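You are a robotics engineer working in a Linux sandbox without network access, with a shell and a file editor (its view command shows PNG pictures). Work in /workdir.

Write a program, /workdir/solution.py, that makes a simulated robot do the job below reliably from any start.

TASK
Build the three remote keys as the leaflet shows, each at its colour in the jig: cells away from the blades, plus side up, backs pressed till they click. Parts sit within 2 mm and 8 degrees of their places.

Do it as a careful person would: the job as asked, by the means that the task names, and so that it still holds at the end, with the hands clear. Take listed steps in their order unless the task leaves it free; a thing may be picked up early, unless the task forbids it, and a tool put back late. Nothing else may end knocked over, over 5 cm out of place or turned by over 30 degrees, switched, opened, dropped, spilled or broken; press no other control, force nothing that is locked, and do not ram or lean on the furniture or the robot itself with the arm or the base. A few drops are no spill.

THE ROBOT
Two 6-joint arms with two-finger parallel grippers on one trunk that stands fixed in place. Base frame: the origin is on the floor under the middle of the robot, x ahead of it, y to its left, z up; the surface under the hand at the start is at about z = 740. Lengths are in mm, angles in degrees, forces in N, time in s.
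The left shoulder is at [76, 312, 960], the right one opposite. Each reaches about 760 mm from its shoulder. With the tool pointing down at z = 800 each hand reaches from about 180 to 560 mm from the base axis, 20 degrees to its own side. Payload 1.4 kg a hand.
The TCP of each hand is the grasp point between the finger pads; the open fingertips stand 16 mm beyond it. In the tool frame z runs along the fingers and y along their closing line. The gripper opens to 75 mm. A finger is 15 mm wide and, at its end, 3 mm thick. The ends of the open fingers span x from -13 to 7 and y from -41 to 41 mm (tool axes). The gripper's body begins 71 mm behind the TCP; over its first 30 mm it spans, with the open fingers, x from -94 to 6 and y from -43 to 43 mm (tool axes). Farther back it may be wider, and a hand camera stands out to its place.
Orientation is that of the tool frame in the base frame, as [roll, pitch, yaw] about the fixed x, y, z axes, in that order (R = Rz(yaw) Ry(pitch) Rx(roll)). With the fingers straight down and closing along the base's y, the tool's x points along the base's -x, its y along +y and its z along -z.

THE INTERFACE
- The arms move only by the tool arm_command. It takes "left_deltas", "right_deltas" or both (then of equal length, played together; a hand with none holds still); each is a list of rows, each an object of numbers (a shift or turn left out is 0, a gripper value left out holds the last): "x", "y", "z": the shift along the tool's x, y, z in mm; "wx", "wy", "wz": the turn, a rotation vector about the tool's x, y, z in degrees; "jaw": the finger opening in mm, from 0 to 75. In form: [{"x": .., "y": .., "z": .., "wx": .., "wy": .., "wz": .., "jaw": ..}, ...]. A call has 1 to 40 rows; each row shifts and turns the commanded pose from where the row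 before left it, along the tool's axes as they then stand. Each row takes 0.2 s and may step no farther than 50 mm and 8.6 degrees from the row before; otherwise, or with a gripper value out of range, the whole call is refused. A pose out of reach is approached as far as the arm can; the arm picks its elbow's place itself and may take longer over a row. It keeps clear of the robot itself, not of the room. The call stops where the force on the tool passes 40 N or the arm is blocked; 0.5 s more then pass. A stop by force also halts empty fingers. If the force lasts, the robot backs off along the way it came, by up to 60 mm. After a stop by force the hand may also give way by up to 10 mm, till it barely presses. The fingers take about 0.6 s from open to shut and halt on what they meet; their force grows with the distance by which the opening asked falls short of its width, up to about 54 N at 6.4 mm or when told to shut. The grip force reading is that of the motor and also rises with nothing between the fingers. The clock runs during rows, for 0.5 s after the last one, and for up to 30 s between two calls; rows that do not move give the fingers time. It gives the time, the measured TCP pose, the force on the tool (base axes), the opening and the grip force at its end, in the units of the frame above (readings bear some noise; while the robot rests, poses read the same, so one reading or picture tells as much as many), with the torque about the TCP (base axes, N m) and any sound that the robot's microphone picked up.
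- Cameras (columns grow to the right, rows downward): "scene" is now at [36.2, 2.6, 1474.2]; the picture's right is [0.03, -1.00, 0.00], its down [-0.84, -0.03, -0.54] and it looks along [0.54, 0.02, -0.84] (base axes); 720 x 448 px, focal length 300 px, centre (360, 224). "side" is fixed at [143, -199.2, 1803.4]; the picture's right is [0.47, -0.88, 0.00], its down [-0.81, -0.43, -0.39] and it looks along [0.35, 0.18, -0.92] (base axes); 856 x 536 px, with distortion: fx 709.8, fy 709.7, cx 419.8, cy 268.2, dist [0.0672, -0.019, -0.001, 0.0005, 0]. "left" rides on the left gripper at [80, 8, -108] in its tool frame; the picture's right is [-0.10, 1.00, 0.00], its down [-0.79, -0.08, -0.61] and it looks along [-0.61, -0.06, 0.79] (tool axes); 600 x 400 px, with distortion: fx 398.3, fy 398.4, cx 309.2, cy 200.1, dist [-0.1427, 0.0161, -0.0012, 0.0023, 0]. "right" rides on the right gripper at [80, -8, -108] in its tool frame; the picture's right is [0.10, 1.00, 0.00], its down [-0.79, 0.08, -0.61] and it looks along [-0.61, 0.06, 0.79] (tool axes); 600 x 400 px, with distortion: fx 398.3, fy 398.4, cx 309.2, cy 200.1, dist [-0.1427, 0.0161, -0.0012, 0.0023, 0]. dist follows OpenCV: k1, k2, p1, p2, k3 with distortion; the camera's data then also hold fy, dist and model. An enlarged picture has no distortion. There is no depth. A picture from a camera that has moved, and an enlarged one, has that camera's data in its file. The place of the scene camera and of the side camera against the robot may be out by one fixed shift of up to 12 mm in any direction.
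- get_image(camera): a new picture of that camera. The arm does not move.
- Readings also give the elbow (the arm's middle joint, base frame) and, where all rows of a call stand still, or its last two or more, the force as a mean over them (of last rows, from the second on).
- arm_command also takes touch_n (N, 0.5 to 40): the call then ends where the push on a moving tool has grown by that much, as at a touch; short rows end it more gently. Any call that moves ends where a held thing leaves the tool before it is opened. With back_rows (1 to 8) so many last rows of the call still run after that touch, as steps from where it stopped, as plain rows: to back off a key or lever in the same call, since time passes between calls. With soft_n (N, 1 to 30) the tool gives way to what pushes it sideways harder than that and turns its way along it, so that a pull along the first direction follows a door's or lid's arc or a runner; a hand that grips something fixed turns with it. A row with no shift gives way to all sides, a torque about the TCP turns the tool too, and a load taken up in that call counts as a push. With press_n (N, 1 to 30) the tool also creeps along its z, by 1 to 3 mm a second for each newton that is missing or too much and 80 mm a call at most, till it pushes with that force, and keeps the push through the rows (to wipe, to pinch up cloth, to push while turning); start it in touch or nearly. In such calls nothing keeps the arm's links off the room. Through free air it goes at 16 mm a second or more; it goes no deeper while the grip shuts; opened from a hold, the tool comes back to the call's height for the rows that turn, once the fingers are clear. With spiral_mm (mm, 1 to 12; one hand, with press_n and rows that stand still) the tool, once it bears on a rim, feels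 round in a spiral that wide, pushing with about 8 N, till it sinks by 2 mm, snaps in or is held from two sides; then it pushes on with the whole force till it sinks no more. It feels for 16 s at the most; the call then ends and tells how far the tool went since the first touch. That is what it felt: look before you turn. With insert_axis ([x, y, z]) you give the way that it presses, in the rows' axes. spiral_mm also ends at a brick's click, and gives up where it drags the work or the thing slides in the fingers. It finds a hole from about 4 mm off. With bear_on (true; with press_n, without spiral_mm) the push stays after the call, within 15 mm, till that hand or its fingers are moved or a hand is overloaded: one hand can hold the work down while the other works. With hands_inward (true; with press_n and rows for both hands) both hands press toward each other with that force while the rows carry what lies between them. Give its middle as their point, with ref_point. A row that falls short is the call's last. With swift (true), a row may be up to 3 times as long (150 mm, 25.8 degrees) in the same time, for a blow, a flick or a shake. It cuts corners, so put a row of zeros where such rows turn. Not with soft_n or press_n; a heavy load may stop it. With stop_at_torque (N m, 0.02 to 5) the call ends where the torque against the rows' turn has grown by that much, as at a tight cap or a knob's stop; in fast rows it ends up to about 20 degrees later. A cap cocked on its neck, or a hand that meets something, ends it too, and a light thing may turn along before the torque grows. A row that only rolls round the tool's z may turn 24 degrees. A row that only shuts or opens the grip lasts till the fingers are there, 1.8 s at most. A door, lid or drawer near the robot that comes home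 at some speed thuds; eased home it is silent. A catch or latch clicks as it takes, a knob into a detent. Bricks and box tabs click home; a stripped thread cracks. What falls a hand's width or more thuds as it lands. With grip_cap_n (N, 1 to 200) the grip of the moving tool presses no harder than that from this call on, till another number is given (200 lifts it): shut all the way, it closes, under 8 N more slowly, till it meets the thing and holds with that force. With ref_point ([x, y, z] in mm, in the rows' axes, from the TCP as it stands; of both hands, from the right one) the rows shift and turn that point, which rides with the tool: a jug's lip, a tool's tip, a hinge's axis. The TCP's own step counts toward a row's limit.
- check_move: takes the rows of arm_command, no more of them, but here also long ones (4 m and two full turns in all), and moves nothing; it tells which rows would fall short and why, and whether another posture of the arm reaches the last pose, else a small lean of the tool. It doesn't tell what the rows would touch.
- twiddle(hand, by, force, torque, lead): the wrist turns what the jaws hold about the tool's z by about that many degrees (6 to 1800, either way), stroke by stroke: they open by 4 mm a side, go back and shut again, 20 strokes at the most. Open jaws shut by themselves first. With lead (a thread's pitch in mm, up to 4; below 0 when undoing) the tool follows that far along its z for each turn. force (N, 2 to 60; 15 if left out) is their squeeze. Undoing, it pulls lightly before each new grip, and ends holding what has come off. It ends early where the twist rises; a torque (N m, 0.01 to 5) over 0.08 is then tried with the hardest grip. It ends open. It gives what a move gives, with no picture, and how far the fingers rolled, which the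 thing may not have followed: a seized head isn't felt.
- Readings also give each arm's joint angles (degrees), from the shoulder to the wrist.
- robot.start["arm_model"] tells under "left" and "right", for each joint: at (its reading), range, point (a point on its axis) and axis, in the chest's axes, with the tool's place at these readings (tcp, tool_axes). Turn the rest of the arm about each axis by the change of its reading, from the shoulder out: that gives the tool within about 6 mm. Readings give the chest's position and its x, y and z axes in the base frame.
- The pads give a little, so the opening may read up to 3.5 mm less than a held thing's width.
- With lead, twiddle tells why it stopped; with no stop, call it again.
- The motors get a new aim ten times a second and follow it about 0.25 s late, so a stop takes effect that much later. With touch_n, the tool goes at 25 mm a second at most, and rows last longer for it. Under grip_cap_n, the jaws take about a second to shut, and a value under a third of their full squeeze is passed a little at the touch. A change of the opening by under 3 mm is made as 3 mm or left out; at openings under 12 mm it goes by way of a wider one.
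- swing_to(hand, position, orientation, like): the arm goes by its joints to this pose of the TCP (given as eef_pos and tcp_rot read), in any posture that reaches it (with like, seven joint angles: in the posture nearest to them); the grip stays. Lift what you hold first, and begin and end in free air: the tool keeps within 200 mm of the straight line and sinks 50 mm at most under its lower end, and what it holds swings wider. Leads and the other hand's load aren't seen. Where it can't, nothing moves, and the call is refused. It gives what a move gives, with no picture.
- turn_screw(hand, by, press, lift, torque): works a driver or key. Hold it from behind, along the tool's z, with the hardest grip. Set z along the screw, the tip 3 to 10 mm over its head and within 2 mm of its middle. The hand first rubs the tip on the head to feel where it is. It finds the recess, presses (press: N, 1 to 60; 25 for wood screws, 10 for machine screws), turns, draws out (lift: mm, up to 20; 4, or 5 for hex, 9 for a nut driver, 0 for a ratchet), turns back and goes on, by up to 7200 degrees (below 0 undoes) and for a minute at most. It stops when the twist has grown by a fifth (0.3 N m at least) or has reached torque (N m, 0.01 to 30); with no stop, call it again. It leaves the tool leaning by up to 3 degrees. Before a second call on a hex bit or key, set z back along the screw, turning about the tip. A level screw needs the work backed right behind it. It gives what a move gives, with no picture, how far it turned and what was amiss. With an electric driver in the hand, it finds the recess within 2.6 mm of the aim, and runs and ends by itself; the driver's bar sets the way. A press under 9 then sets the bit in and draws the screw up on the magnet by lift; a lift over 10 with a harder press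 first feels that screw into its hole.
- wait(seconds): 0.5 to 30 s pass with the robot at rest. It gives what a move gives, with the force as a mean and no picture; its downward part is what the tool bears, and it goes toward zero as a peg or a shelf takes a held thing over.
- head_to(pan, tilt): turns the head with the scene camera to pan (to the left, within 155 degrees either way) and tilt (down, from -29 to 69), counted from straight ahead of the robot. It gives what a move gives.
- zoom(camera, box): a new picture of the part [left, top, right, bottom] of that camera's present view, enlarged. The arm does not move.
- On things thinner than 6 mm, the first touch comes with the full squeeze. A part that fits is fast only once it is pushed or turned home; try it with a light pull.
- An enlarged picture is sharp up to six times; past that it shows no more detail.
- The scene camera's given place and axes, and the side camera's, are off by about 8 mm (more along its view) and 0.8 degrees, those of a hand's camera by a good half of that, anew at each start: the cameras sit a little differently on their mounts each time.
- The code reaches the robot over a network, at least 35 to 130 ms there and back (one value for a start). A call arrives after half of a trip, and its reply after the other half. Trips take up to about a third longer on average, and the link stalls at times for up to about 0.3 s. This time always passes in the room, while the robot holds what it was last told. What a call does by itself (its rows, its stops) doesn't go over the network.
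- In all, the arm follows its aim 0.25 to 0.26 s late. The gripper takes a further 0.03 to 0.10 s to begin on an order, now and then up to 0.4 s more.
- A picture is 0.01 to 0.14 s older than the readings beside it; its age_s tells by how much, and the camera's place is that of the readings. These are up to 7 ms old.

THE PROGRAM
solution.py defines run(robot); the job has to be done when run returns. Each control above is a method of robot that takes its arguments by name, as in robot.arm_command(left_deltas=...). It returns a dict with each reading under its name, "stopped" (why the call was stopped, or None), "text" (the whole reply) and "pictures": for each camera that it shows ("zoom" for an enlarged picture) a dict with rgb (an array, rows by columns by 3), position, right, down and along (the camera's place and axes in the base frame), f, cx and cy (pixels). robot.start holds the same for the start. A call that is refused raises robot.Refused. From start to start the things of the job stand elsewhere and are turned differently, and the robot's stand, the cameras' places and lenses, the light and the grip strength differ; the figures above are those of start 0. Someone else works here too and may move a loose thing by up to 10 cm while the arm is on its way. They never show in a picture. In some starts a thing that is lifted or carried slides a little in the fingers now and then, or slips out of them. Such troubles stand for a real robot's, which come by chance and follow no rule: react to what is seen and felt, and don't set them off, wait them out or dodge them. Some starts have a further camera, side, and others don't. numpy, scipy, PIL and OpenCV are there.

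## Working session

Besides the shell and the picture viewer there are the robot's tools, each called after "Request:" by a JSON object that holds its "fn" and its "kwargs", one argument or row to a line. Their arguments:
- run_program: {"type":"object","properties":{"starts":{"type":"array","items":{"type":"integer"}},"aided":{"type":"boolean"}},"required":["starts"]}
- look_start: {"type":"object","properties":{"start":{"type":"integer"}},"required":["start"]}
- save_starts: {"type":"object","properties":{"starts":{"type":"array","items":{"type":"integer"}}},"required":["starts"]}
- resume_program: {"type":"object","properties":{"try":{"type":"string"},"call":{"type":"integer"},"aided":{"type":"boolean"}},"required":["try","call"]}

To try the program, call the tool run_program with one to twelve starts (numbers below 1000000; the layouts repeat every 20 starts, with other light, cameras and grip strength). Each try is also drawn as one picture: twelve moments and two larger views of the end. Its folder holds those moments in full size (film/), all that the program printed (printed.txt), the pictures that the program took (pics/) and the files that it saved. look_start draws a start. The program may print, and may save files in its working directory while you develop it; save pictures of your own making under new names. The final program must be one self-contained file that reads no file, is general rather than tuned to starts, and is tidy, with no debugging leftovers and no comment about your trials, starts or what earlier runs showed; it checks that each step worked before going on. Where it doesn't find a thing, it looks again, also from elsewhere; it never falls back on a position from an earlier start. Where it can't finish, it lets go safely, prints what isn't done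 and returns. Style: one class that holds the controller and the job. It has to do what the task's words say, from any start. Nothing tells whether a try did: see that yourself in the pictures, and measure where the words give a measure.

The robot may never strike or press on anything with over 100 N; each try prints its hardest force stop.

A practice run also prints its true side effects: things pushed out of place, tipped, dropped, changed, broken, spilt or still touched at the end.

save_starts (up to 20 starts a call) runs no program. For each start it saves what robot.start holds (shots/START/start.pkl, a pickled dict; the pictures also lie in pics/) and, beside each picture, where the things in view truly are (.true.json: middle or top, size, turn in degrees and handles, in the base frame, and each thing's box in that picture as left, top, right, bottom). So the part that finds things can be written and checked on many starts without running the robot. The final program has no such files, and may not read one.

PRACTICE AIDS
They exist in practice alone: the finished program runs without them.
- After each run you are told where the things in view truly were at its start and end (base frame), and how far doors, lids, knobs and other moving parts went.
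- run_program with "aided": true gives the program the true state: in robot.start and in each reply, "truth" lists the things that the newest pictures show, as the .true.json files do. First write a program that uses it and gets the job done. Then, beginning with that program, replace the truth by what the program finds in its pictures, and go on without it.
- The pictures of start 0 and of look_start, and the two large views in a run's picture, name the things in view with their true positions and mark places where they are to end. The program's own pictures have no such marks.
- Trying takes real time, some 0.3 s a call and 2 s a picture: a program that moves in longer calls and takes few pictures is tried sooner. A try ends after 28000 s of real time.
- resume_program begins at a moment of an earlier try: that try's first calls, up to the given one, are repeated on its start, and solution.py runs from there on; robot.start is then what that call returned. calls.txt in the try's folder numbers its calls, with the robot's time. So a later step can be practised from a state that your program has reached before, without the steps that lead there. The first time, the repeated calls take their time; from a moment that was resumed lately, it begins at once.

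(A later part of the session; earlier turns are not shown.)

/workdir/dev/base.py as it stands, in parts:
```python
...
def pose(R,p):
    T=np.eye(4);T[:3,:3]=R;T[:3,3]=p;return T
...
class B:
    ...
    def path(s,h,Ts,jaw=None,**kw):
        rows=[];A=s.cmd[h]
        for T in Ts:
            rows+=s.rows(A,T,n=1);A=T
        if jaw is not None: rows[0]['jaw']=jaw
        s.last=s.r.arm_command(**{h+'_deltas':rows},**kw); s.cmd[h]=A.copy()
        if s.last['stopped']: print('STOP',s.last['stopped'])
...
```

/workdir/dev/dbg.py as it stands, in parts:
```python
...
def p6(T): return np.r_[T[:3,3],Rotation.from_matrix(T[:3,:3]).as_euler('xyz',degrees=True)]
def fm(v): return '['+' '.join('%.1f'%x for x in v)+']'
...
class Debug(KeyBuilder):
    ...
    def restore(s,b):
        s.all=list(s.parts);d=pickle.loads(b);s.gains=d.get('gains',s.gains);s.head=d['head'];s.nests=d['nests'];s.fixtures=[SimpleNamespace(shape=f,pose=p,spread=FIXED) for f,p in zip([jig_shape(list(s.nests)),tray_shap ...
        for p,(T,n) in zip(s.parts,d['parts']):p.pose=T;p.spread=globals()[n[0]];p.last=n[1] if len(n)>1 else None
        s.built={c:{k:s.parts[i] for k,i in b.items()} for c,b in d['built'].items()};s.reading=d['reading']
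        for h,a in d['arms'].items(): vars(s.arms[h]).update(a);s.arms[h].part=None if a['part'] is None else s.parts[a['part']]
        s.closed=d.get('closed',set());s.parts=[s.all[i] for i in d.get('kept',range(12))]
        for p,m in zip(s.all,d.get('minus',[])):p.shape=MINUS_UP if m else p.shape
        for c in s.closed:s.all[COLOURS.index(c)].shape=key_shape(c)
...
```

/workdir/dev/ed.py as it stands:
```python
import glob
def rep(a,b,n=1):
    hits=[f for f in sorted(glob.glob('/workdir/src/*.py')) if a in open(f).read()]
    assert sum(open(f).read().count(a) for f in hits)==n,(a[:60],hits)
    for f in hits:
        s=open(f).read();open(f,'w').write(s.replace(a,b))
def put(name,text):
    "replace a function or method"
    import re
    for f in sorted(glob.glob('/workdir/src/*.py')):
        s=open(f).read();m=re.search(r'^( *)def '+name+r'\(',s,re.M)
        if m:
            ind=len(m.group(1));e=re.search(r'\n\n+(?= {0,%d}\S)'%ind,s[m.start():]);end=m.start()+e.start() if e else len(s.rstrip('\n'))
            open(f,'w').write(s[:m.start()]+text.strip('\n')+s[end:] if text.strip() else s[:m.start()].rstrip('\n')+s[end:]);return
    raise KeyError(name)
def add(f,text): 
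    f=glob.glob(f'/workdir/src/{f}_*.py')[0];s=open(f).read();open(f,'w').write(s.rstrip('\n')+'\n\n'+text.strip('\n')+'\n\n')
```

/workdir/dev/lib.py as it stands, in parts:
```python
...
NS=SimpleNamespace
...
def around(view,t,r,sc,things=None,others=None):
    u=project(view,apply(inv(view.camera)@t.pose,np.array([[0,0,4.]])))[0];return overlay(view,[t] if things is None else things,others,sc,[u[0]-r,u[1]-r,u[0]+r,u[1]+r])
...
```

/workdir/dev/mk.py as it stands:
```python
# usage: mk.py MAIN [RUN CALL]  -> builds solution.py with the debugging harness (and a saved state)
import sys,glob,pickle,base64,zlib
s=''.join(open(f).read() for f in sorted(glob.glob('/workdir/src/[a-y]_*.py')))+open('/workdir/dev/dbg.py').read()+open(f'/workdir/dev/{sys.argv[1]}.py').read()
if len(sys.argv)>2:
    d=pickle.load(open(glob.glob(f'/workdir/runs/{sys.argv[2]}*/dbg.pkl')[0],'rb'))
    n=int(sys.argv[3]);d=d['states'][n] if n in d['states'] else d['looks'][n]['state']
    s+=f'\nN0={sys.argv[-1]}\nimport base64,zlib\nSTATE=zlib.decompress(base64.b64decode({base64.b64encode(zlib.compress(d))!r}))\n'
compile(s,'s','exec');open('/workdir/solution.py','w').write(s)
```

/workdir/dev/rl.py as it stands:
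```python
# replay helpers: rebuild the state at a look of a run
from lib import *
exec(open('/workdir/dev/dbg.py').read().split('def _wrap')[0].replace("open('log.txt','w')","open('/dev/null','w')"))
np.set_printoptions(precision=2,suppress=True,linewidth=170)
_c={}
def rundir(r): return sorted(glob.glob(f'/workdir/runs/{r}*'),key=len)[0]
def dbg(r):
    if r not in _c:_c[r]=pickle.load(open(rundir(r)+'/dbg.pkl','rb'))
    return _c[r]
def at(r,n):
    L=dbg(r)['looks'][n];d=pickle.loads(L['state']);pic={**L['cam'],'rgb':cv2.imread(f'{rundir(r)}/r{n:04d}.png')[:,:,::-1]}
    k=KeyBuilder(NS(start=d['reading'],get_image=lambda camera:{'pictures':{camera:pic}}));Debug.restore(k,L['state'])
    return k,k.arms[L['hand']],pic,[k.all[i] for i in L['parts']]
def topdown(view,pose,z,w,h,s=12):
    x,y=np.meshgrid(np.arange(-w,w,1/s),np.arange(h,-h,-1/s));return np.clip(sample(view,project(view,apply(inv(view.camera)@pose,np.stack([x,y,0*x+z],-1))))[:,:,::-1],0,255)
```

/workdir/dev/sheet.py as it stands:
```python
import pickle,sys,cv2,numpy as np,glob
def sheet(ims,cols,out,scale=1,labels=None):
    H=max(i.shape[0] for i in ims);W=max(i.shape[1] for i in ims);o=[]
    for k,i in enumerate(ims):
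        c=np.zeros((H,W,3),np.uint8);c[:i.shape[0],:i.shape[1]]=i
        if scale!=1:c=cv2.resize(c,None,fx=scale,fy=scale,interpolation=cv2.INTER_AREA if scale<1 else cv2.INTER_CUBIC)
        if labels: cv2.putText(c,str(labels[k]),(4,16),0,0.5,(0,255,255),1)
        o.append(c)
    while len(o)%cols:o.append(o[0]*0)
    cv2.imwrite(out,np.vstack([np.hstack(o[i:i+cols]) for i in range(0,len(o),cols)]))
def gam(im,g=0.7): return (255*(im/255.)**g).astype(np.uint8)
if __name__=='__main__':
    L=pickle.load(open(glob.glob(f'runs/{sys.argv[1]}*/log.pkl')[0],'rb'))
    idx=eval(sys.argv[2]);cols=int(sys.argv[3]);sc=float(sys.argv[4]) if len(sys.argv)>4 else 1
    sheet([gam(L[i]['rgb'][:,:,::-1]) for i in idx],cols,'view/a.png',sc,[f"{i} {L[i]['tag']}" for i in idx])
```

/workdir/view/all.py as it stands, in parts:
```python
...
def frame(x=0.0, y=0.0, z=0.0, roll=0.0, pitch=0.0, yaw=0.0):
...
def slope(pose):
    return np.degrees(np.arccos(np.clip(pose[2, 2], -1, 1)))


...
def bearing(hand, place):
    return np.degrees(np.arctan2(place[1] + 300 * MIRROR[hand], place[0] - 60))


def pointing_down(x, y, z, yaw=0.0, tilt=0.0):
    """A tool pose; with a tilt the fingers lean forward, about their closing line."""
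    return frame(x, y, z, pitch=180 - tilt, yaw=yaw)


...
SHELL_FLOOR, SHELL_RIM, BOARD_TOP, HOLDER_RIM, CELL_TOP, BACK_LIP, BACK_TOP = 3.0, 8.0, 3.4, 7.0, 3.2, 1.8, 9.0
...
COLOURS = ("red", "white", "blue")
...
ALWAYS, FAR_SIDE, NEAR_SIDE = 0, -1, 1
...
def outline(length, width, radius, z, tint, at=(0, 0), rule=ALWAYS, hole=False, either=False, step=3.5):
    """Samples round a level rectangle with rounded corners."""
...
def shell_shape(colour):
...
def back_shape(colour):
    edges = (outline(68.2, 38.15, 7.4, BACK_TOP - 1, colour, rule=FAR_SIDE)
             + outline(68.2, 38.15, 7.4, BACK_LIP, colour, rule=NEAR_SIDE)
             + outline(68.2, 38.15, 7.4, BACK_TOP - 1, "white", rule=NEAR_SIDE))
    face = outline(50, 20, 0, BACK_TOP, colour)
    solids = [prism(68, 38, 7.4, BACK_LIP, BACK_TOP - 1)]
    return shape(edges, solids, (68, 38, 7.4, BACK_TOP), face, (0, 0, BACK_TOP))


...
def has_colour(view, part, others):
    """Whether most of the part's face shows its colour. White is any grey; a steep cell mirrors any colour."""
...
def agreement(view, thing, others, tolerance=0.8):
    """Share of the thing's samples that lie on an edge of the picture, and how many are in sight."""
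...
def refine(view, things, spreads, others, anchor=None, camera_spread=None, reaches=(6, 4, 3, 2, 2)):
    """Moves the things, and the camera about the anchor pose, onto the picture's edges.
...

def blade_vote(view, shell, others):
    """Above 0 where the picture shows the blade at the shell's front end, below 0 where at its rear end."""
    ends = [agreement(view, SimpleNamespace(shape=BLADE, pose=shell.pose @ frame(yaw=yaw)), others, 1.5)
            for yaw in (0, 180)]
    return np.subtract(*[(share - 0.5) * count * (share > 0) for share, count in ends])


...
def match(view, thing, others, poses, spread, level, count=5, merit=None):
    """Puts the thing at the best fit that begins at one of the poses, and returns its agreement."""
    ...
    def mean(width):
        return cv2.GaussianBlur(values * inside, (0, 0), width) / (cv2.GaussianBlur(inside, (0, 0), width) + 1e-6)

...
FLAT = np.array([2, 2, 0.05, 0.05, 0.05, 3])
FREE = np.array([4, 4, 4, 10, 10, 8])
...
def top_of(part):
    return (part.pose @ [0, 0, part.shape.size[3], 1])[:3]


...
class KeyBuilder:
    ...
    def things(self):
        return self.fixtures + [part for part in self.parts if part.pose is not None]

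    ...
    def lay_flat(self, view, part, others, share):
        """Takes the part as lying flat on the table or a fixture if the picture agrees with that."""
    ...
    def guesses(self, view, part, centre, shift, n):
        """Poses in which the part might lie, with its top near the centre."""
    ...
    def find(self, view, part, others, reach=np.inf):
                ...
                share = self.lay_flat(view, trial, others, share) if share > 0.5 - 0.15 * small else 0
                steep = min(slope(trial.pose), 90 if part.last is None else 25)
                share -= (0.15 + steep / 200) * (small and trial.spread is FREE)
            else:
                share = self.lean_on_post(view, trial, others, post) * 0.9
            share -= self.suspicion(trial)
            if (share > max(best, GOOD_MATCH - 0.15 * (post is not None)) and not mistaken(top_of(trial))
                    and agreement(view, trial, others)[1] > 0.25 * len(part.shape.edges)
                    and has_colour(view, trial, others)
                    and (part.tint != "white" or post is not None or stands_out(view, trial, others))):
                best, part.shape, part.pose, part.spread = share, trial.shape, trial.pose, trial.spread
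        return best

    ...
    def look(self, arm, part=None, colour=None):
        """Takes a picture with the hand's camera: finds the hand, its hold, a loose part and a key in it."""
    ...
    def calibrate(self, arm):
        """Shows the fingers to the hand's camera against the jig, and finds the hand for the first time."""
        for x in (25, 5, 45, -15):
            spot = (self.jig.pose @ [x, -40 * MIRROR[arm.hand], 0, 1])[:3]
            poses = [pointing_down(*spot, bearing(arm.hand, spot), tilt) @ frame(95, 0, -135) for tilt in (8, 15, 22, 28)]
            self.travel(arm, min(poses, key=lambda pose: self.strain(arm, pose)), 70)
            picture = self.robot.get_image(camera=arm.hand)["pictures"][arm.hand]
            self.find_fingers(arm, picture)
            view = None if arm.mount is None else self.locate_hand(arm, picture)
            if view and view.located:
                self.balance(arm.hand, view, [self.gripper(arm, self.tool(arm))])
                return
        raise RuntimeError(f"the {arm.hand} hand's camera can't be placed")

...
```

```bash
cd /workdir/dev; export OMP_NUM_THREADS=1; cat > t.py <<'E'
from rl import *
r='036_start68';D=dbg(r);n=138;H=D['heads'][n]
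k=KeyBuilder(NS(start=pickle.loads(H['state'])['reading']));Debug.restore(k,H['state'])
v=NS(**H['view'],image=cv2.imread(f'{rundir(r)}/h{n:04d}.png')[:,:,::-1].astype(np.float32),gradients={});v.camera=k.head
p=k.all[6];p.pose=frame(425.3,-347,740,yaw=114.4);ims=[around(v,p,100,2.5,[]),around(v,p,100,2.5)]
refine(v,[p],[FREE],[]);print(fm(p6(p.pose)),agreement(v,p,[]));ims.append(around(v,p,100,2.5))
print([t for t in H['truth'] if 'back' in t['name']])
for q in k.all[7:9]: print(agreement(v,q,[]))
sheet(ims,3,'/workdir/view/a.png',1,['','',''])
E
python3 t.py; cat t3.py
```

```text
[425.4 -348.2 736.3 5.3 -0.9 114.4] (0.5545249542182643, 85)
[{'name': 'key back', 'centre': [420.0, -362.0, 744.0], 'size': [38.0, 68.0, 9.0], 'yaw': -156.0, 'tilt': 0, 'foot_top_z': [740.0, 749.0]}, {'name': 'key back', 'centre': [539.0, -149.0, 754.0], 'size': [38.0, 68.0, 9.0], 'yaw': -95.0, 'tilt': 0, 'foot_top_z': [749.0, 758.0]}, {'name': 'key back', 'centre': [651.0, -192.0, 744.0], 'size': [38.0, 68.0, 9.0], 'yaw': 180.0, 'tilt': 0, 'foot_top_z': [740.0, 749.0]}]
(0.9877319382502243, 56)
(0.8468551449767094, 85)
from lib import *
class Stub:
    def __init__(s,L): s.L=L;s.i=0;s.start={**L[0]['read'],'pictures':{'scene':L[0]}}
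    def zoom(s,**k): s.i+=1;return {'pictures':{'zoom':s.L[s.i]}}
    def get_image(s,**k): return s.start
NM={'shell':'key shell','board':'circuit board','cell':'coin cell','back':'key back'}
def mid(p): return (p.pose@[20*(p.kind=='shell'),0,p.shape.size[3]/2,1])[:3]
if __name__=='__main__':
  for r in sys.argv[1:]:
    L=load('0[01][09]*start'+r);k=KeyBuilder(Stub(L));t0=time.time();v=k.head_view();ok=k.find_fixtures(v);t1=time.time()
    print(r,ok,np.array([agreement(v,f,[])[0] for f in k.fixtures]),p6(k.jig.pose)[[0,1,5]],[offset(k.jig.pose,f.pose)[[0,1,5]] for f in k.fixtures[1:]],list(k.nests))
    Q=[k.find(v,p,k.things()) for p in k.parts];P=[p for p in k.parts if p.pose is not None]
    A=np.array([mid(p) for p in P]);tr=L[0]['truth'];d0=np.mean([t['centre'] for t in tr if t['name']=='circuit board'],0)-A[3:6].mean(0)
    B=[min([t for t in tr if t['name']==NM[p.kind]],key=lambda t:norm(t['centre']-a-d0)) for p,a in zip(P,A)];C=np.array([b['centre'] for b in B])
    M=cv2.estimateAffinePartial2D(A[:,:2].copy(),C[:,:2].copy(),ransacReprojThreshold=2)[0];E=np.c_[A[:,:2]@M[:,:2].T+M[:,2],A[:,2]]-C
    print('  t %.1f %.1f'%(t1-t0,time.time()-t1),'q',np.array(Q),'shift',d0[:2],'scale %.4f'%np.hypot(*M[:,0]))
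    for p,e,b in zip(P,E,B):
        if norm(e)>1.3 or abs(slope(p.pose)-b['tilt'])>2: print('    ',p.kind,p.tint,e,'%.0f'%slope(p.pose),b['tilt'],p.spread is FLAT)
    k.robot=None;pickle.dump({n:getattr(k,n) for n in('fixtures','parts','head','jig','nests')},open(f'/workdir/view/world{r}.pkl','wb'))
  cv2.imwrite('/workdir/view/a.png',overlay(v,k.things(),box=[600,100,2500,720]))
```

View /workdir/view/a.png

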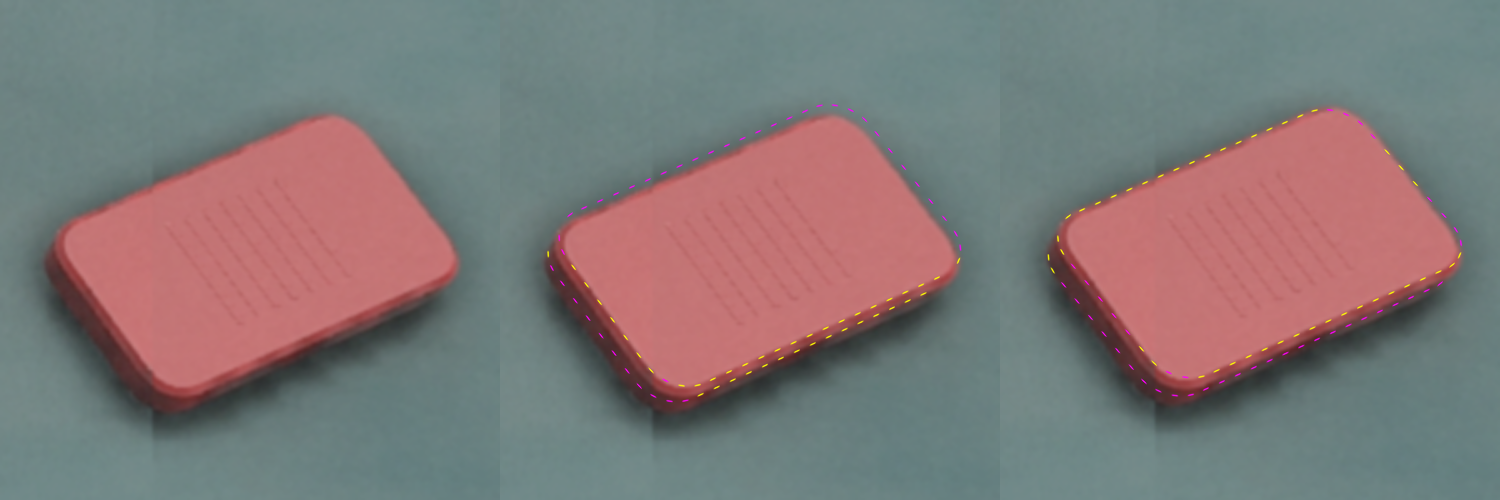

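```bash
cd /workdir/dev; export OMP_NUM_THREADS=1; cat > t.py <<'E'
from rl import *
import os
def bs(colour,inset,zt,zf=8,zb=1.8,L=68.2,W=38.15,both=False):
    e=outline(L,W,7.4,zf,colour,rule=FAR_SIDE)+outline(L,W,7.4,zb,colour,rule=NEAR_SIDE)
    if inset is not None: e+=outline(L-2*inset,W-2*inset,7.4-inset,zt,'white',rule=NEAR_SIDE)
    s=back_shape(colour);s.edges=np.array(e);return s
data=[]
for rd in sorted(glob.glob('/workdir/runs/036_*')+glob.glob('/workdir/runs/031_*')):
    r=os.path.basename(rd);D=dbg(r);n=list(D['heads'])[1];H=D['heads'][n]
    k=KeyBuilder(NS(start=pickle.loads(H['state'])['reading']));Debug.restore(k,H['state'])
    v=NS(**H['view'],image=cv2.imread(f'{rundir(r)}/h{n:04d}.png')[:,:,::-1].astype(np.float32),gradients={});v.camera=k.head
    if r=='036_start68':k.all[6].pose=frame(424.3,-347,740,yaw=114.4);k.all[6].spread=FLAT
    for p in k.all[6:9]:
        if p.pose is not None and p.spread is FLAT: data.append(('head',r,v,p,[t for t in k.things() if t is not p]))
    seen=set()
    for n,L in D['looks'].items():
        if L['parts'] and 6<=L['parts'][0]<9 and L['parts'][0] not in seen:
            seen.add(L['parts'][0]);k,arm,pic,P=at(r,n)
            try: v=k.look(arm,P[0])
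            except RuntimeError: continue
            if P[0].spread is FLAT: data.append(('hand',r,v,P[0],[t for t in v.others if t is not P[0]]))
models={'now':(0,8),'none':(None,8),'.8':(.8,9),'1.2':(1.2,9),'1.6':(1.6,9),'2':(2,9),'1/8.7':(1,8.7)}
for cam in('head','hand'):
  for col in COLOURS:
    o=f'{cam} {col} '
    for name,m in models.items():
        A=[]
        for c,r,v,p,ot in data:
            if c==cam and p.tint==col:
                t=NS(shape=bs(col,None,8),pose=p.pose);refine(v,[t],[FLAT],ot);t.shape=bs(col,*m);refine(v,[t],[FLAT],ot,reaches=(3,2,2));A.append(agreement(v,t,ot)[0])
        o+=f' {name}: {np.mean(A):.2f}/{np.min(A):.2f}'
    print(o,len(A),flush=True)
ims=[]
for c,r,v,p,ot in data[:12]:
    ims.append(around(v,p,90 if c=='head' else 110,2 if c=='head' else 180/110,[]))
ims=[cv2.resize(i,(360,360)) for i in ims]
sheet(ims,4,'/workdir/view/a.png',1,['']*12)
E
python3 t.py
```

```text
head red  now: 0.96/0.85 none: 0.95/0.78 .8: 0.81/0.70 1.2: 0.95/0.85 1.6: 0.94/0.81 2: 0.80/0.57 1/8.7: 0.81/0.76 14
head white  now: 0.97/0.93 none: 0.98/0.95 .8: 0.81/0.76 1.2: 0.97/0.94 1.6: 0.96/0.92 2: 0.79/0.71 1/8.7: 0.85/0.81 10
head blue  now: 0.97/0.85 none: 0.96/0.83 .8: 0.81/0.67 1.2: 0.95/0.78 1.6: 0.93/0.77 2: 0.76/0.71 1/8.7: 0.84/0.67 15
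hand red  now: 0.93/0.81 none: 0.92/0.75 .8: 0.81/0.72 1.2: 0.89/0.73 1.6: 0.89/0.74 2: 0.81/0.69 1/8.7: 0.80/0.69 14
hand white  now: 0.94/0.89 none: 0.94/0.86 .8: 0.83/0.72 1.2: 0.93/0.84 1.6: 0.92/0.88 2: 0.83/0.78 1/8.7: 0.82/0.65 10
hand blue  now: 0.95/0.90 none: 0.94/0.84 .8: 0.82/0.73 1.2: 0.90/0.76 1.6: 0.90/0.76 2: 0.81/0.72 1/8.7: 0.82/0.69 15
```

View /workdir/view/a.png

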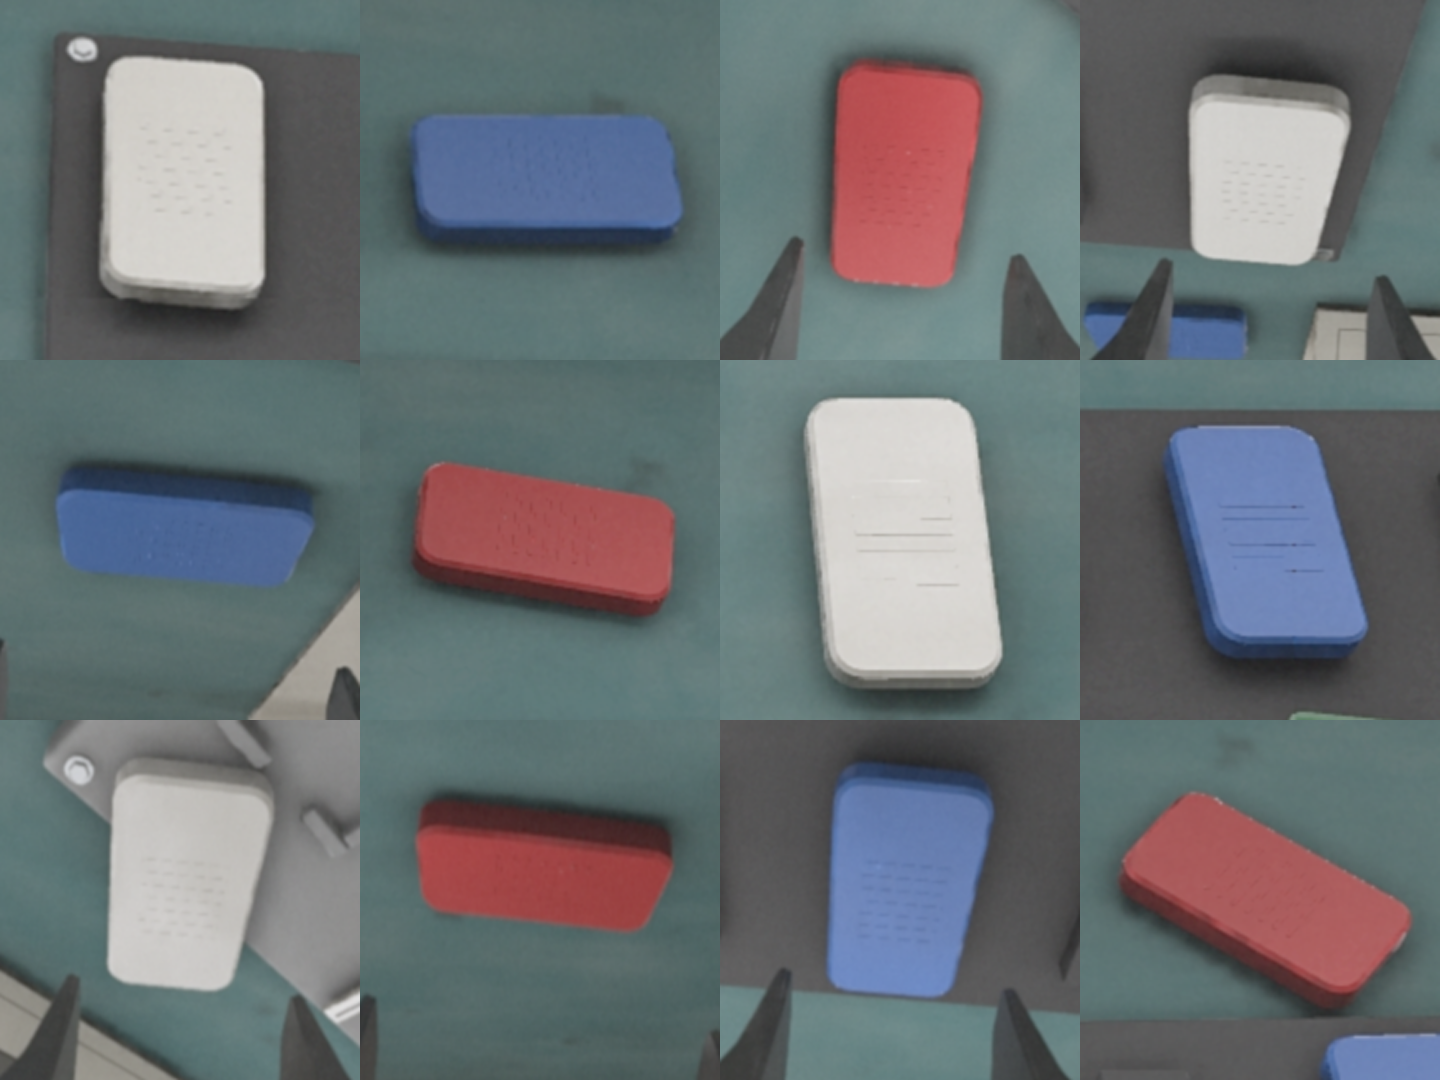

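```bash
cd /workdir/dev; export OMP_NUM_THREADS=1; cat > t.py <<'E'
from rl import *
import os
def bs(colour,m,L=68.2,W=38.15):
    e=outline(L,W,7.4,8,colour,rule=FAR_SIDE)+outline(L,W,7.4,1.8,colour,rule=NEAR_SIDE)
    for inset,zt,st in m: e+=outline(L-2*inset,W-2*inset,7.4-inset,zt,'white',rule=NEAR_SIDE,step=st)
    s=back_shape(colour);s.edges=np.array(e);return s
models={'now':[(0,8,3.5)],'none':[],'both7':[(0,8,7),(1.35,9,7)],'both5':[(0,8,4.5),(1.35,9,9)]}
R={m:[] for m in models}
for rd in sorted(glob.glob('/workdir/runs/036_*')+glob.glob('/workdir/runs/031_*'))[int(sys.argv[1])::2]:
    r=os.path.basename(rd);D=dbg(r);n=list(D['heads'])[1];H=D['heads'][n]
    k=KeyBuilder(NS(start=pickle.loads(H['state'])['reading']));Debug.restore(k,H['state'])
    v=NS(**H['view'],image=cv2.imread(f'{rundir(r)}/h{n:04d}.png')[:,:,::-1].astype(np.float32),gradients={});v.camera=k.head
    if r=='036_start68':k.all[6].pose=frame(424.3,-347,740,yaw=114.4);k.all[6].spread=FLAT
    for p in k.all[6:9]:
        if p.pose is None: print(r,'none');continue
        ot=[t for t in k.things() if t is not p]
        for name,m in models.items():
            A=[]
            for i in range(4):
                t=NS(**vars(p));t.shape=bs(p.tint,m);c=top_of(p);eye=v.camera[:3,3];c=eye+(c-eye)*(755-eye[2])/(c[2]-eye[2])
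                level=int(np.clip(v.focal[0]/norm(c-eye)*2,2,5))
                s=match(v,t,ot,k.guesses(v,t,c,4,5000),FREE,level,3,lambda thing:-slope(thing.pose)/500);A.append(k.lay_flat(v,t,ot,s))
            R[name]+=A
            if min(A)<.75: print(r,p.tint,name,np.array(A))
for m in R: print(m,np.mean(R[m]),np.min(R[m]))
E
python3 t.py 0 > /tmp/o0 & python3 t.py 1; wait; cat /tmp/o0
```

```text
031_start34 white both7 [0.97 0.97 0.97 0.75]
036_start64 white none [0.66 0.67 0.72 0.67]
036_start68 red now [0.5  0.84 0.58 0.58]
036_start68 red none [0.7  0.64 0.7  0.7 ]
036_start68 red both5 [0.88 0.84 0.86 0.58]
now 0.957371032791218 0.5034198709101156
none 0.9193772343682481 0.6363117661364162
both7 0.9640436776732164 0.7453305602015866
both5 0.9651433468214582 0.575662646691032
031_start28 none
036_start61 red none [0.99 0.99 0.99 0.67]
036_start67 white none [0.75 1.   0.83 0.82]
now 0.9696283115014894 0.8596973773040772
none 0.9258274054994853 0.6737770636581468
both7 0.9528126304870472 0.8406145994052397
both5 0.957571226346138 0.8490116191524024
```

```bash
cd /workdir/dev; export OMP_NUM_THREADS=1; cat > e.py <<'E'
from ed import *
rep('''             + outline(68.2, 38.15, 7.4, BACK_TOP - 1, "white", rule=NEAR_SIDE))
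''','''             + outline(68.2, 38.15, 7.4, BACK_TOP - 1, "white", rule=NEAR_SIDE, step=6)
             + outline(65.5, 35.45, 6.05, BACK_TOP, "white", rule=NEAR_SIDE, step=7))
''')
rep('''def blade_vote(''','''def is_hollow(view, back, others):
    """Whether what has a back's outline shows the inside of a shell."""
    shell = SimpleNamespace(shape=shell_shape(back.tint), pose=back.pose)
    refine(view, [shell], [FREE], others)
    return agreement(view, shell, others)[0] > 0.7


def blade_vote(''')
rep('''                    and has_colour(view, trial, others)
''','''                    and has_colour(view, trial, others) and not (part.kind == "back" and is_hollow(view, trial, others))
''')
E
python3 e.py; cat > t.py <<'E'
from rl import *
import os
def hol(view,back,others):
    shell = SimpleNamespace(shape=shell_shape(back.tint), pose=back.pose)
    refine(view, [shell], [FREE], others);return agreement(view, shell, others)[0]
R={}
for rd in sorted(glob.glob('/workdir/runs/036_*')+glob.glob('/workdir/runs/031_*')):
    r=os.path.basename(rd);D=dbg(r);n=list(D['heads'])[1];H=D['heads'][n]
    k=KeyBuilder(NS(start=pickle.loads(H['state'])['reading']));Debug.restore(k,H['state'])
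    v=NS(**H['view'],image=cv2.imread(f'{rundir(r)}/h{n:04d}.png')[:,:,::-1].astype(np.float32),gradients={});v.camera=k.head
    def go(cam,v,p,ot):
        ot=[t for t in ot if t is not p];t=NS(**vars(p));t.shape=back_shape(p.tint);t.pose=t.pose@frame(yaw=180);refine(v,[t],[FREE],ot);R.setdefault((cam,p.kind),[]).append(hol(v,t,ot))
    for p in k.all[:3]+k.all[6:9]:
        if p.pose is not None: go('head',v,p,k.things())
    seen=set()
    for n,L in D['looks'].items():
        if L['parts'] and L['parts'][0] in(0,1,2,6,7,8) and L['parts'][0] not in seen and r!='036_start68':
            seen.add(L['parts'][0]);k,arm,pic,P=at(r,n)
            try: v=k.look(arm,P[0])
            except RuntimeError: continue
            go('hand',v,P[0],v.others)
for a,b in R.items(): print(a,np.sort(b)[[0,1,2,len(b)//2,-3,-2,-1]])
E
python3 t.py; cd ..; dev/lg 036_start63 548 626 | grep -v servo
```

```text
('head', 'shell') [0.83 0.84 0.85 0.91 0.93 0.93 0.93]
('head', 'back') [0.33 0.33 0.35 0.46 0.59 0.6  0.66]
('hand', 'shell') [0.9  0.92 0.92 0.96 0.98 0.99 1.  ]
('hand', 'back') [0.35 0.35 0.35 0.42 0.54 0.56 0.57]
548 INSERT right white 0
549 look r cam 0.76/460/1 jump 0.5 0.4 held 0.70 [-7.2 -0.1 -18.7 -38.8 -1.2 -91.0] at [474.5 58.7 800.2 1.1 -1.2 6.2]
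551 look r cam 0.66/434/2 jump 1.0 0.2 held 0.77 [-7.2 0 -18.7 -39.0 -1.2 -91.0] at [471.0 70.1 768.5 -0.3 -0.1 7.1]
551 SNAP_ON right white 0
551 TUCK_IN right white 0
560 look r cam 0.64/437/2 jump 0.4 0.1 held 0.73 [-7.2 0 -18.7 -38.9 -1.1 -91.0] at [470.7 72.5 765.3 2.0 -0.6 7.2]
563 look r cam 0.63/417/2 jump 0.2 0.2 held 0.76 [-7.2 0 -18.7 -38.9 -1.2 -90.9] at [472.3 72.5 761.3 1.9 -1.4 7.2]
570 tucked 2.9 [-2.3 -2.3 1.0]
572 jaw 60.0 67.0 56.0
578 pressed 23 [-1.5 -1.3 20.9]
580 look r cam 0.63/412/2 jump 1.0 0.2 held 0.86 [-7.2 0 -18.7 -39.0 -1.2 -90.9] at [469.7 70.5 759.9 0.8 0.4 7.6]
582 look r cam 0.71/412/1 jump 0.9 0.2 held 0.83 [-7.2 0 -18.6 -39.0 -1.2 -90.9] at [469.4 70.2 782.0 0.8 0.6 7.6]
582 TUCK_IN right white 0
584 look r cam 0.65/425/2 jump 0.6 0.1 held 0.77 [-7.2 0 -18.7 -38.9 -1.3 -91.0] at [471.4 72.0 764.0 2.0 -1.0 6.8]
587 look r cam 0.65/437/2 jump 0.3 0.1 held 0.80 [-7.2 0 -18.7 -38.9 -1.2 -91.0] at [470.3 71.0 764.5 1.7 -0.7 6.7]
591 look r cam 0.62/424/2 jump 0.5 0.1 held 0.76 [-7.2 0 -18.7 -38.9 -1.3 -91.0] at [471.6 72.3 762.4 2.1 -1.5 6.8]
595 tucked 1.7 [-0.4 -1.9 2.5]
597 jaw 60.0 67.0 55.6
598 SOUND heard: snap ['stopped', 'text', 'time', 'chest position', 'chest axes', 'head pan, tilt', 'heard', 'truth', 'pictures']
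598 pressed 8 [4.9 3.2 7.2]
599 SOUND heard: pop ['stopped', 'text', 'time', 'chest position', 'chest axes', 'head pan, tilt', 'heard', 'truth', 'pictures']
600 look r cam 0.62/411/2 jump 1.1 0.1 held 0.85 [-7.2 0 -18.6 -39.0 -1.3 -90.9] at [469.6 70.6 760.1 0.5 -0.2 6.9]
602 look r cam 0.73/409/1 jump 0.4 0.3 held 0.82 [-7.2 0 -18.6 -38.9 -1.3 -91.0] at [468.8 69.6 782.7 0.7 0.1 6.9]
602 TUCK_IN right white 0
606 look r cam 0.65/442/2 jump 0.8 0.2 held 0.74 [-7.2 0 -18.7 -38.9 -1.2 -91.0] at [469.7 71.6 765.5 1.9 -1.0 6.9]
609 look r cam 0.62/421/2 jump 0.3 0 held 0.77 [-7.2 0 -18.6 -38.9 -1.3 -91.0] at [471.6 72.5 762.5 2.4 -1.4 6.8]
614 tucked 2.1 [-1.5 -1.8 1.8]
616 jaw 60.0 67.0 55.4
618 SOUND heard: snap ['stopped', 'text', 'time', 'chest position', 'chest axes', 'head pan, tilt', 'heard', 'truth', 'pictures']
618 pressed 11 [-1.1 0 10.4]
620 look r cam 0.64/416/2 jump 1.1 0.1 held 0.91 [-7.1 0 -18.6 -39.0 -1.2 -90.9] at [469.5 69.9 759.6 0.3 0.2 7.2]
620 LET_GO right 12
621 jaw 80.0 74.9 0.0
624 look r cam 0.83/507/1 jump 1.0 0.2
624 SEATED? shell [3.6 0.3 -0.6 4.1 4.4] flat [0.7 -0.4 0.3] 0.66 0.69
624 FIT_PART back blue
624 plan 91 right turn 180 tool [640.2 -225.0 764.5 0.8 -28.1 9.0] w 38 0.0s
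624 PICK back8 
624 plan 91 right turn 180 tool [640.2 -225.0 764.5 0.8 -28.1 9.0] w 38 0.0s
626 look r cam 0.96/21/1 jump 0.9 0.3 back 0.92 [644.2 -224.2 743.5 -0.4 -6.2 -170.5]
```

```bash
cd /workdir/dev; export OMP_NUM_THREADS=1; python3 - <<'E'
from ed import *
rep('return agreement(view, shell, others)[0] > 0.7\n','return agreement(view, shell, others)[0] > 0.75\n')
E
cat > t.py <<'E'
from rl import *
r='036_start63';D=dbg(r);n=list(D['heads'])[-1];H=D['heads'][n]
for t in H['truth']: print(t['name'],t['centre'],t['yaw'],t['tilt'],t['foot_top_z'])
k=KeyBuilder(NS(start=pickle.loads(H['state'])['reading']));Debug.restore(k,H['state'])
v=NS(**H['view'],image=cv2.imread(f'{rundir(r)}/h{n:04d}.png')[:,:,::-1].astype(np.float32),gradients={});v.camera=k.head
ims=[around(v,k.all[i],100,2.4,[]) for i in (0,1)]
k,arm,pic,P=at(r,624);v=k.look(arm);ims.append(around(v,k.all[1],100,2.4,[]))
sheet(ims,3,'/workdir/view/a.png',1,['','',''])
for n in (580,600,620,624,626):
    print(n,[(t['name'],t['centre'],t['yaw'],t['tilt'],t['foot_top_z']) for t in D['looks'][n]['truth'] if abs(t['centre'][1]-62)<15 and 'key' in t['name']])
E
python3 t.py; tail -5 ../runs/036_start63/printed.txt; ls ../runs/036_start63 | grep -v '^[roh]0'
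```

```text
key shell [484.0, 138.0, 756.0] -84.0 0 [752.0, 760.0]
circuit board [464.0, 137.0, 759.0] -83.0 0 [755.0, 762.0]
coin cell [466.0, -14.0, 760.0] 123.0 0 [758.0, 761.0]
key shell [492.0, 64.0, 756.0] -84.0 0 [752.0, 760.0]
circuit board [472.0, 61.0, 759.0] -84.0 0 [755.0, 762.0]
coin cell [457.0, 59.0, 760.0] -124.0 0 [758.0, 761.0]
key shell [500.0, -11.0, 756.0] -84.0 0 [752.0, 760.0]
circuit board [481.0, -12.0, 759.0] -83.0 0 [755.0, 762.0]
coin cell [449.0, 135.0, 760.0] 150.0 0 [758.0, 761.0]
key back [464.0, 136.0, 763.0] 96.0 0 [759.0, 768.0]
key back [472.0, 61.0, 764.0] -82.0 2 [758.0, 769.0]
key back [480.0, -13.0, 763.0] 97.0 0 [759.0, 768.0]
580 [('key shell', [492.0, 64.0, 756.0], -83.0, 0, [752.0, 760.0]), ('key back', [472.0, 62.0, 764.0], -81.0, 1, [759.0, 770.0])]
600 [('key shell', [492.0, 64.0, 756.0], -84.0, 0, [752.0, 760.0]), ('key back', [472.0, 62.0, 764.0], -82.0, 1, [759.0, 769.0])]
620 [('key shell', [492.0, 64.0, 756.0], -84.0, 0, [752.0, 760.0]), ('key back', [472.0, 61.0, 764.0], -82.0, 2, [758.0, 769.0])]
624 [('key shell', [492.0, 64.0, 756.0], -84.0, 0, [752.0, 760.0]), ('key back', [472.0, 61.0, 764.0], -82.0, 2, [758.0, 769.0])]
626 [('key shell', [492.0, 64.0, 756.0], -84.0, 0, [752.0, 760.0]), ('key back', [472.0, 61.0, 764.0], -82.0, 2, [758.0, 769.0])]
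fit_part: the board of the red key doesn't go home
calls.txt
dbg.pkl
film
film.png
log.txt
pics
printed.txt
solution.py
```

View /workdir/view/a.png

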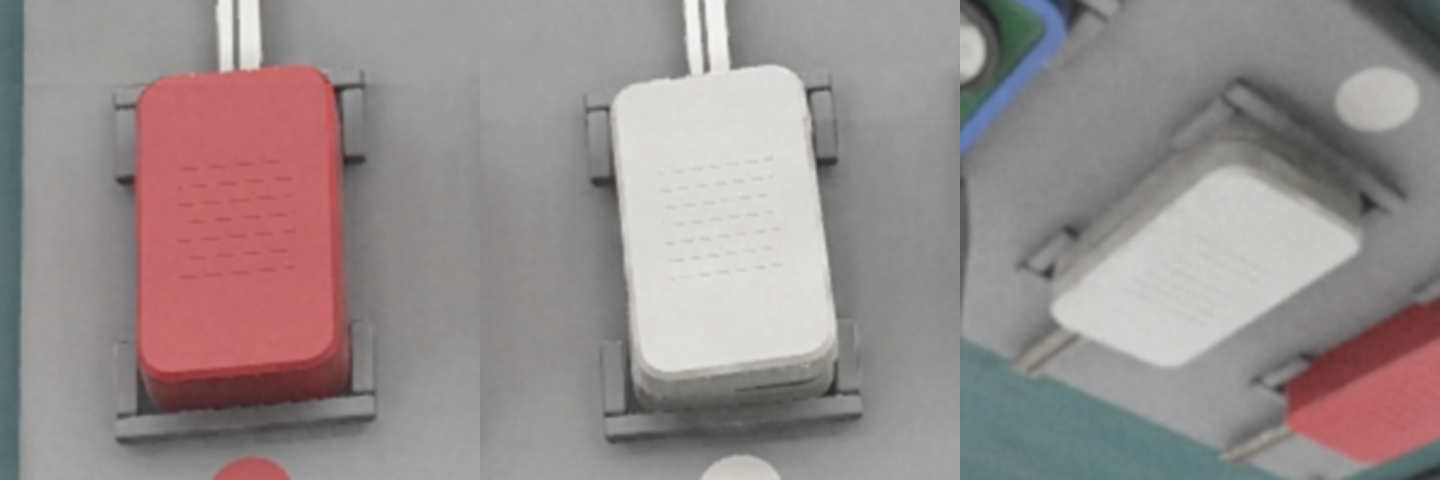

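```bash
cd /workdir; dev/lg 036_start63 118 230 | grep -v servo | head -48; cat dev/ov2.py
```

```text
118 FIT_PART board red
118 plan 83 right turn 0 tool [460.6 -180.8 775.6 0 -30.0 60.3] w 24.8 0.5s
118 plan 82 right turn 0 tool [453.3 -117.2 775.6 0 -30.0 60.3] w 24.8 0.9s
118 plan 84 right turn 0 tool [467.8 -244.4 775.6 0 -30.0 60.3] w 24.8 0.6s
118 PICK board4 
118 plan 82 right turn 0 tool [453.3 -117.2 775.6 0 -30.0 60.3] w 24.8 0.6s
120 look r cam 0.77/721/1 jump 2.3 1.2 board 0.71 [470.6 -111.6 755.0 0 0 6.4]F
122 look r cam 0.76/687/1 jump 0.6 0.2 board 0.64 [470.6 -111.6 755.0 0 0 6.4]F
124 look r cam 0.73/665/1 jump 0.2 0.1 board 0.59 [470.6 -111.6 755.0 0 0 6.4]F
126 look r cam 0.72/625/1 jump 0.2 0 board 0.52 [470.7 -111.6 755.0 0 0 6.4]F
127 jaw 19.3 23.8 33.7
129 look r cam 0.78/653/1 jump 1.2 0.2 held 0.51 [1.6 -12.1 -24.9 -25.2 17.1 -57.7] at [467.2 -119.0 788.4 -0.1 -0.2 6.6]
130 INSERT right red 0
131 look r cam 0.85/447/1 jump 2.4 0.2 held 0.55 [1.6 -12.1 -24.9 -25.0 17.1 -57.4] at [455.4 134.5 791.6 -0.2 -0.4 6.5]
133 look r cam 0.82/417/1 jump 0.7 0.1 held 0.54 [1.6 -12.1 -24.9 -25.0 17.3 -57.3] at [464.1 145.6 768.8 0.2 -0.5 6.7]
133 TUCK_IN right red 0
139 look r cam 0.80/413/1 jump 0.9 0.1 held 0.55 [1.7 -12.1 -24.9 -25.0 17.3 -57.2] at [460.8 146.6 760.0 2.3 -1.3 6.6]
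143 look r cam 0.81/414/1 jump 0.9 0.1 held 0.52 [1.7 -12.0 -24.9 -25.0 17.3 -57.1] at [462.5 145.8 760.9 2.3 -1.4 6.4]
145 look r cam 0.81/412/1 jump 0.2 0 held 0.51 [1.7 -12.0 -24.9 -24.8 17.3 -56.9] at [463.1 147.1 758.6 2.9 -1.8 6.6]
146 tucked 0.5 [-1.0 -1.5 1.2]
147 LET_GO right 2
148 jaw 26.8 27.1 0.1
151 look r cam 0.83/657/1 jump 0.8 0.1
151 SEATED? board [2.8 4.8 0.6 6.6 8.8] flat [1.9 1.7 -0.2] 0.26 0.80
151 TROUBLE fit_part the board of the red key doesn't go home
151 RECOVER
151 SURVEY
161 FIT_PART board red
161 plan 83 right turn 0 tool [460.6 -180.8 775.6 0 -30.0 60.3] w 24.8 0.5s
161 plan 24 left turn 0 tool [447.8 144.7 774.2 8.3 3.1 -40.8] w 24.8 0.8s
161 plan 84 right turn 0 tool [467.8 -244.4 775.6 0 -30.0 60.3] w 24.8 0.5s
161 PICK board4 
161 plan 24 left turn 0 tool [447.8 144.7 774.2 8.3 3.1 -40.8] w 24.8 0.7s
163 look l cam 0.81/501/1 jump 1.2 0.2 board 0.78 [462.5 148.2 755.9 5.8 -5.4 13.4]
165 look l cam 0.84/464/1 jump 0.6 0.1 board 0.76 [462.3 148.0 756.3 5.0 -5.5 13.6]
167 look l cam 0.83/433/1 jump 0.4 0.1 board 0.69 [462.3 148.0 756.3 5.0 -5.5 13.7]
180 look l cam 0.81/407/1 jump 0.3 0 board 0.64 [462.4 147.9 756.3 5.0 -5.5 13.7]
193 look l cam 0.81/399/1 jump 0.2 0 board 0.66 [462.5 147.9 756.3 5.0 -5.5 13.7]
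206 look l cam 0.80/406/1 jump 0.4 0 board 0.68 [462.5 147.8 756.3 5.0 -5.5 13.8]
207 jaw 19.3 23.8 28.5
209 look l cam 0.89/463/1 jump 0.9 0.3 held 0.68 [10.0 11.8 -22.5 -0.3 0.6 51.7] at [463.1 145.4 791.6 4.4 -4.9 11.6]
210 INSERT left red 0
211 look l cam 0.87/465/1 jump 0.6 0.3 held 0.73 [10.0 11.7 -22.5 -0.3 0.6 51.7] at [460.8 144.8 790.1 0.2 -0.3 6.5]
213 look l cam 0.87/375/1 jump 0.2 0 held 0.74 [10.0 11.7 -22.5 -0.2 0.6 51.7] at [460.1 144.7 765.7 0 -0.1 7.1]
213 TUCK_IN left red 0
218 look l cam 0.86/388/1 jump 0.4 0.1 held 0.71 [10.0 11.7 -22.5 -0.2 0.6 51.7] at [461.4 144.7 761.6 -2.5 -1.1 7.2]
221 look l cam 0.86/385/1 jump 0.4 0 held 0.75 [10.0 11.7 -22.5 -0.1 0.7 51.7] at [461.7 144.6 761.1 -2.6 -1.2 7.2]
224 look l cam 0.86/389/1 jump 0.3 0.1 held 0.72 [10.1 11.7 -22.5 -0.1 0.6 51.7] at [464.2 143.4 758.4 -2.8 -1.8 7.2]
# ov2.py cols mode RUN expr RUN expr ...
import sys,glob,cv2
from sheet import *
cols=int(sys.argv[1]);mode=sys.argv[2];ims=[];lab=[]
for r,e in zip(sys.argv[3::2],sys.argv[4::2]):
    r=sorted(glob.glob(f'/workdir/runs/{r}*'),key=len)[0];A=sorted(int(f[-8:-4]) for f in glob.glob(r+'/o[0-9]*.jpg'))
    def B(a,b): return [n for n in A if a<=n<=b]
    for n in eval(e):
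        lab.append(n)
        if mode=='z': ims.append(gam(cv2.resize(cv2.imread(f'{r}/r{n:04d}.png')[50:250,205:405],None,fx=1.75,fy=1.75,interpolation=cv2.INTER_CUBIC)));continue
        im=cv2.imread(f'{r}/o{n:04d}.jpg');ims.append(im[30:390,230:690] if mode=='o' else im[70:370,300:620] if mode=='s' else cv2.resize(im,(600,400),interpolation=cv2.INTER_AREA))
sheet(ims,cols,'/workdir/view/a.png',1,lab)
```

```bash
cd /workdir/dev; python3 ov2.py 4 z 036_start63 "[126,143,145,151]"; cat > t.py <<'E'
from rl import *
D=dbg('036_start63')
for n in (143,145,151):
    print(n,[(t['name'],t['centre'],t['yaw'],t['tilt']) for t in D['looks'][n]['truth'] if abs(t['centre'][1]-138)<15])
for n,r,a in D['calls']:
    if 143<n<151: print(n,r['right_eef_pos'],r['right_tcp_rot'],r['right_opening'],r['right_ft_force'])
E
python3 t.py
```

```text
143 [('key shell', [484.0, 139.0, 756.0], -84.0, 0), ('circuit board', [465.0, 138.0, 764.0], -83.0, 3), ('leaflet', [774.0, 143.0, 873.0], -83.0, 0)]
145 [('key shell', [484.0, 139.0, 756.0], -84.0, 0), ('circuit board', [466.0, 139.0, 762.0], -83.0, 4), ('leaflet', [774.0, 143.0, 873.0], -83.0, 0)]
151 [('key shell', [484.0, 139.0, 756.0], -84.0, 0), ('circuit board', [464.0, 139.0, 761.0], -76.0, 7), ('leaflet', [774.0, 143.0, 873.0], -83.0, 0)]
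144 [445.2, 135.5, 784.6] [175.9, 35.5, -123.1] 23.8 [3.5, 2.1, 1.5]
146 [443.3, 131.4, 781.9] [175.8, 35.0, -123.2] 23.1 [4.2, 3.4, 4.1]
147 [443.6, 131.5, 782.4] [175.8, 35.1, -123.3] 23.1 [-3.8, -4.0, -1.0]
148 [444.6, 132.1, 783.0] [176.3, 35.3, -123.1] 27.1 [-0.7, 0.1, -0.4]
149 [440.0, 123.1, 814.2] [176.2, 35.2, -123.3] 27.1 [3.1, 3.4, -2.3]
150 [417.5, 91.2, 818.1] [176.6, 25.8, -134.1] 74.9 [5.9, 6.7, -1.5]
```

View /workdir/view/a.png

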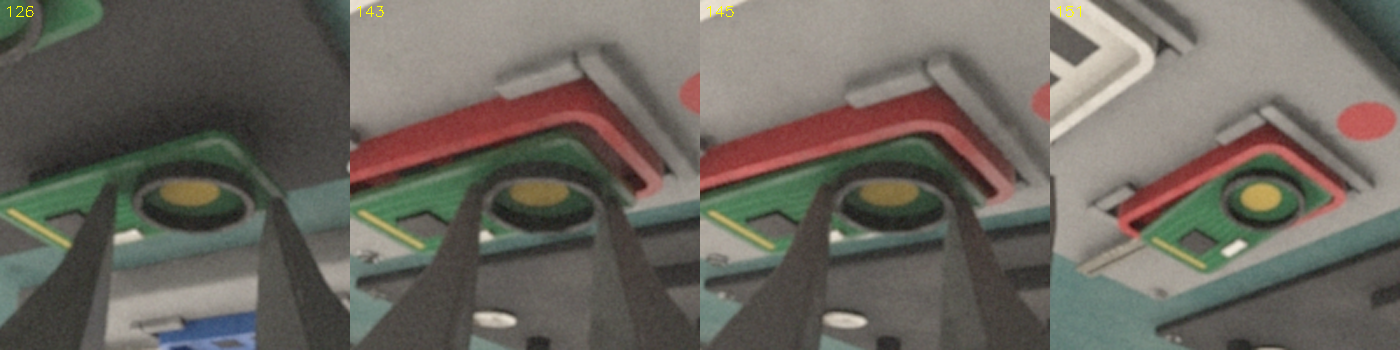

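```bash
cd /workdir/dev; python3 - <<'E'
from ed import *
rep('''            poses = [pointing_down(*spot, bearing(arm.hand, spot), tilt) @ frame(95, 0, -135) for tilt in (8, 15, 22, 28)]
''','''            poses = [pointing_down(*spot, bearing(arm.hand, spot), tilt) @ frame(95, 0, -135)
                     for tilt in (8, 15, 22, 28)]
''')
E
cd ..; python3 dev/mk.py m1
```

```text
(no output)
```

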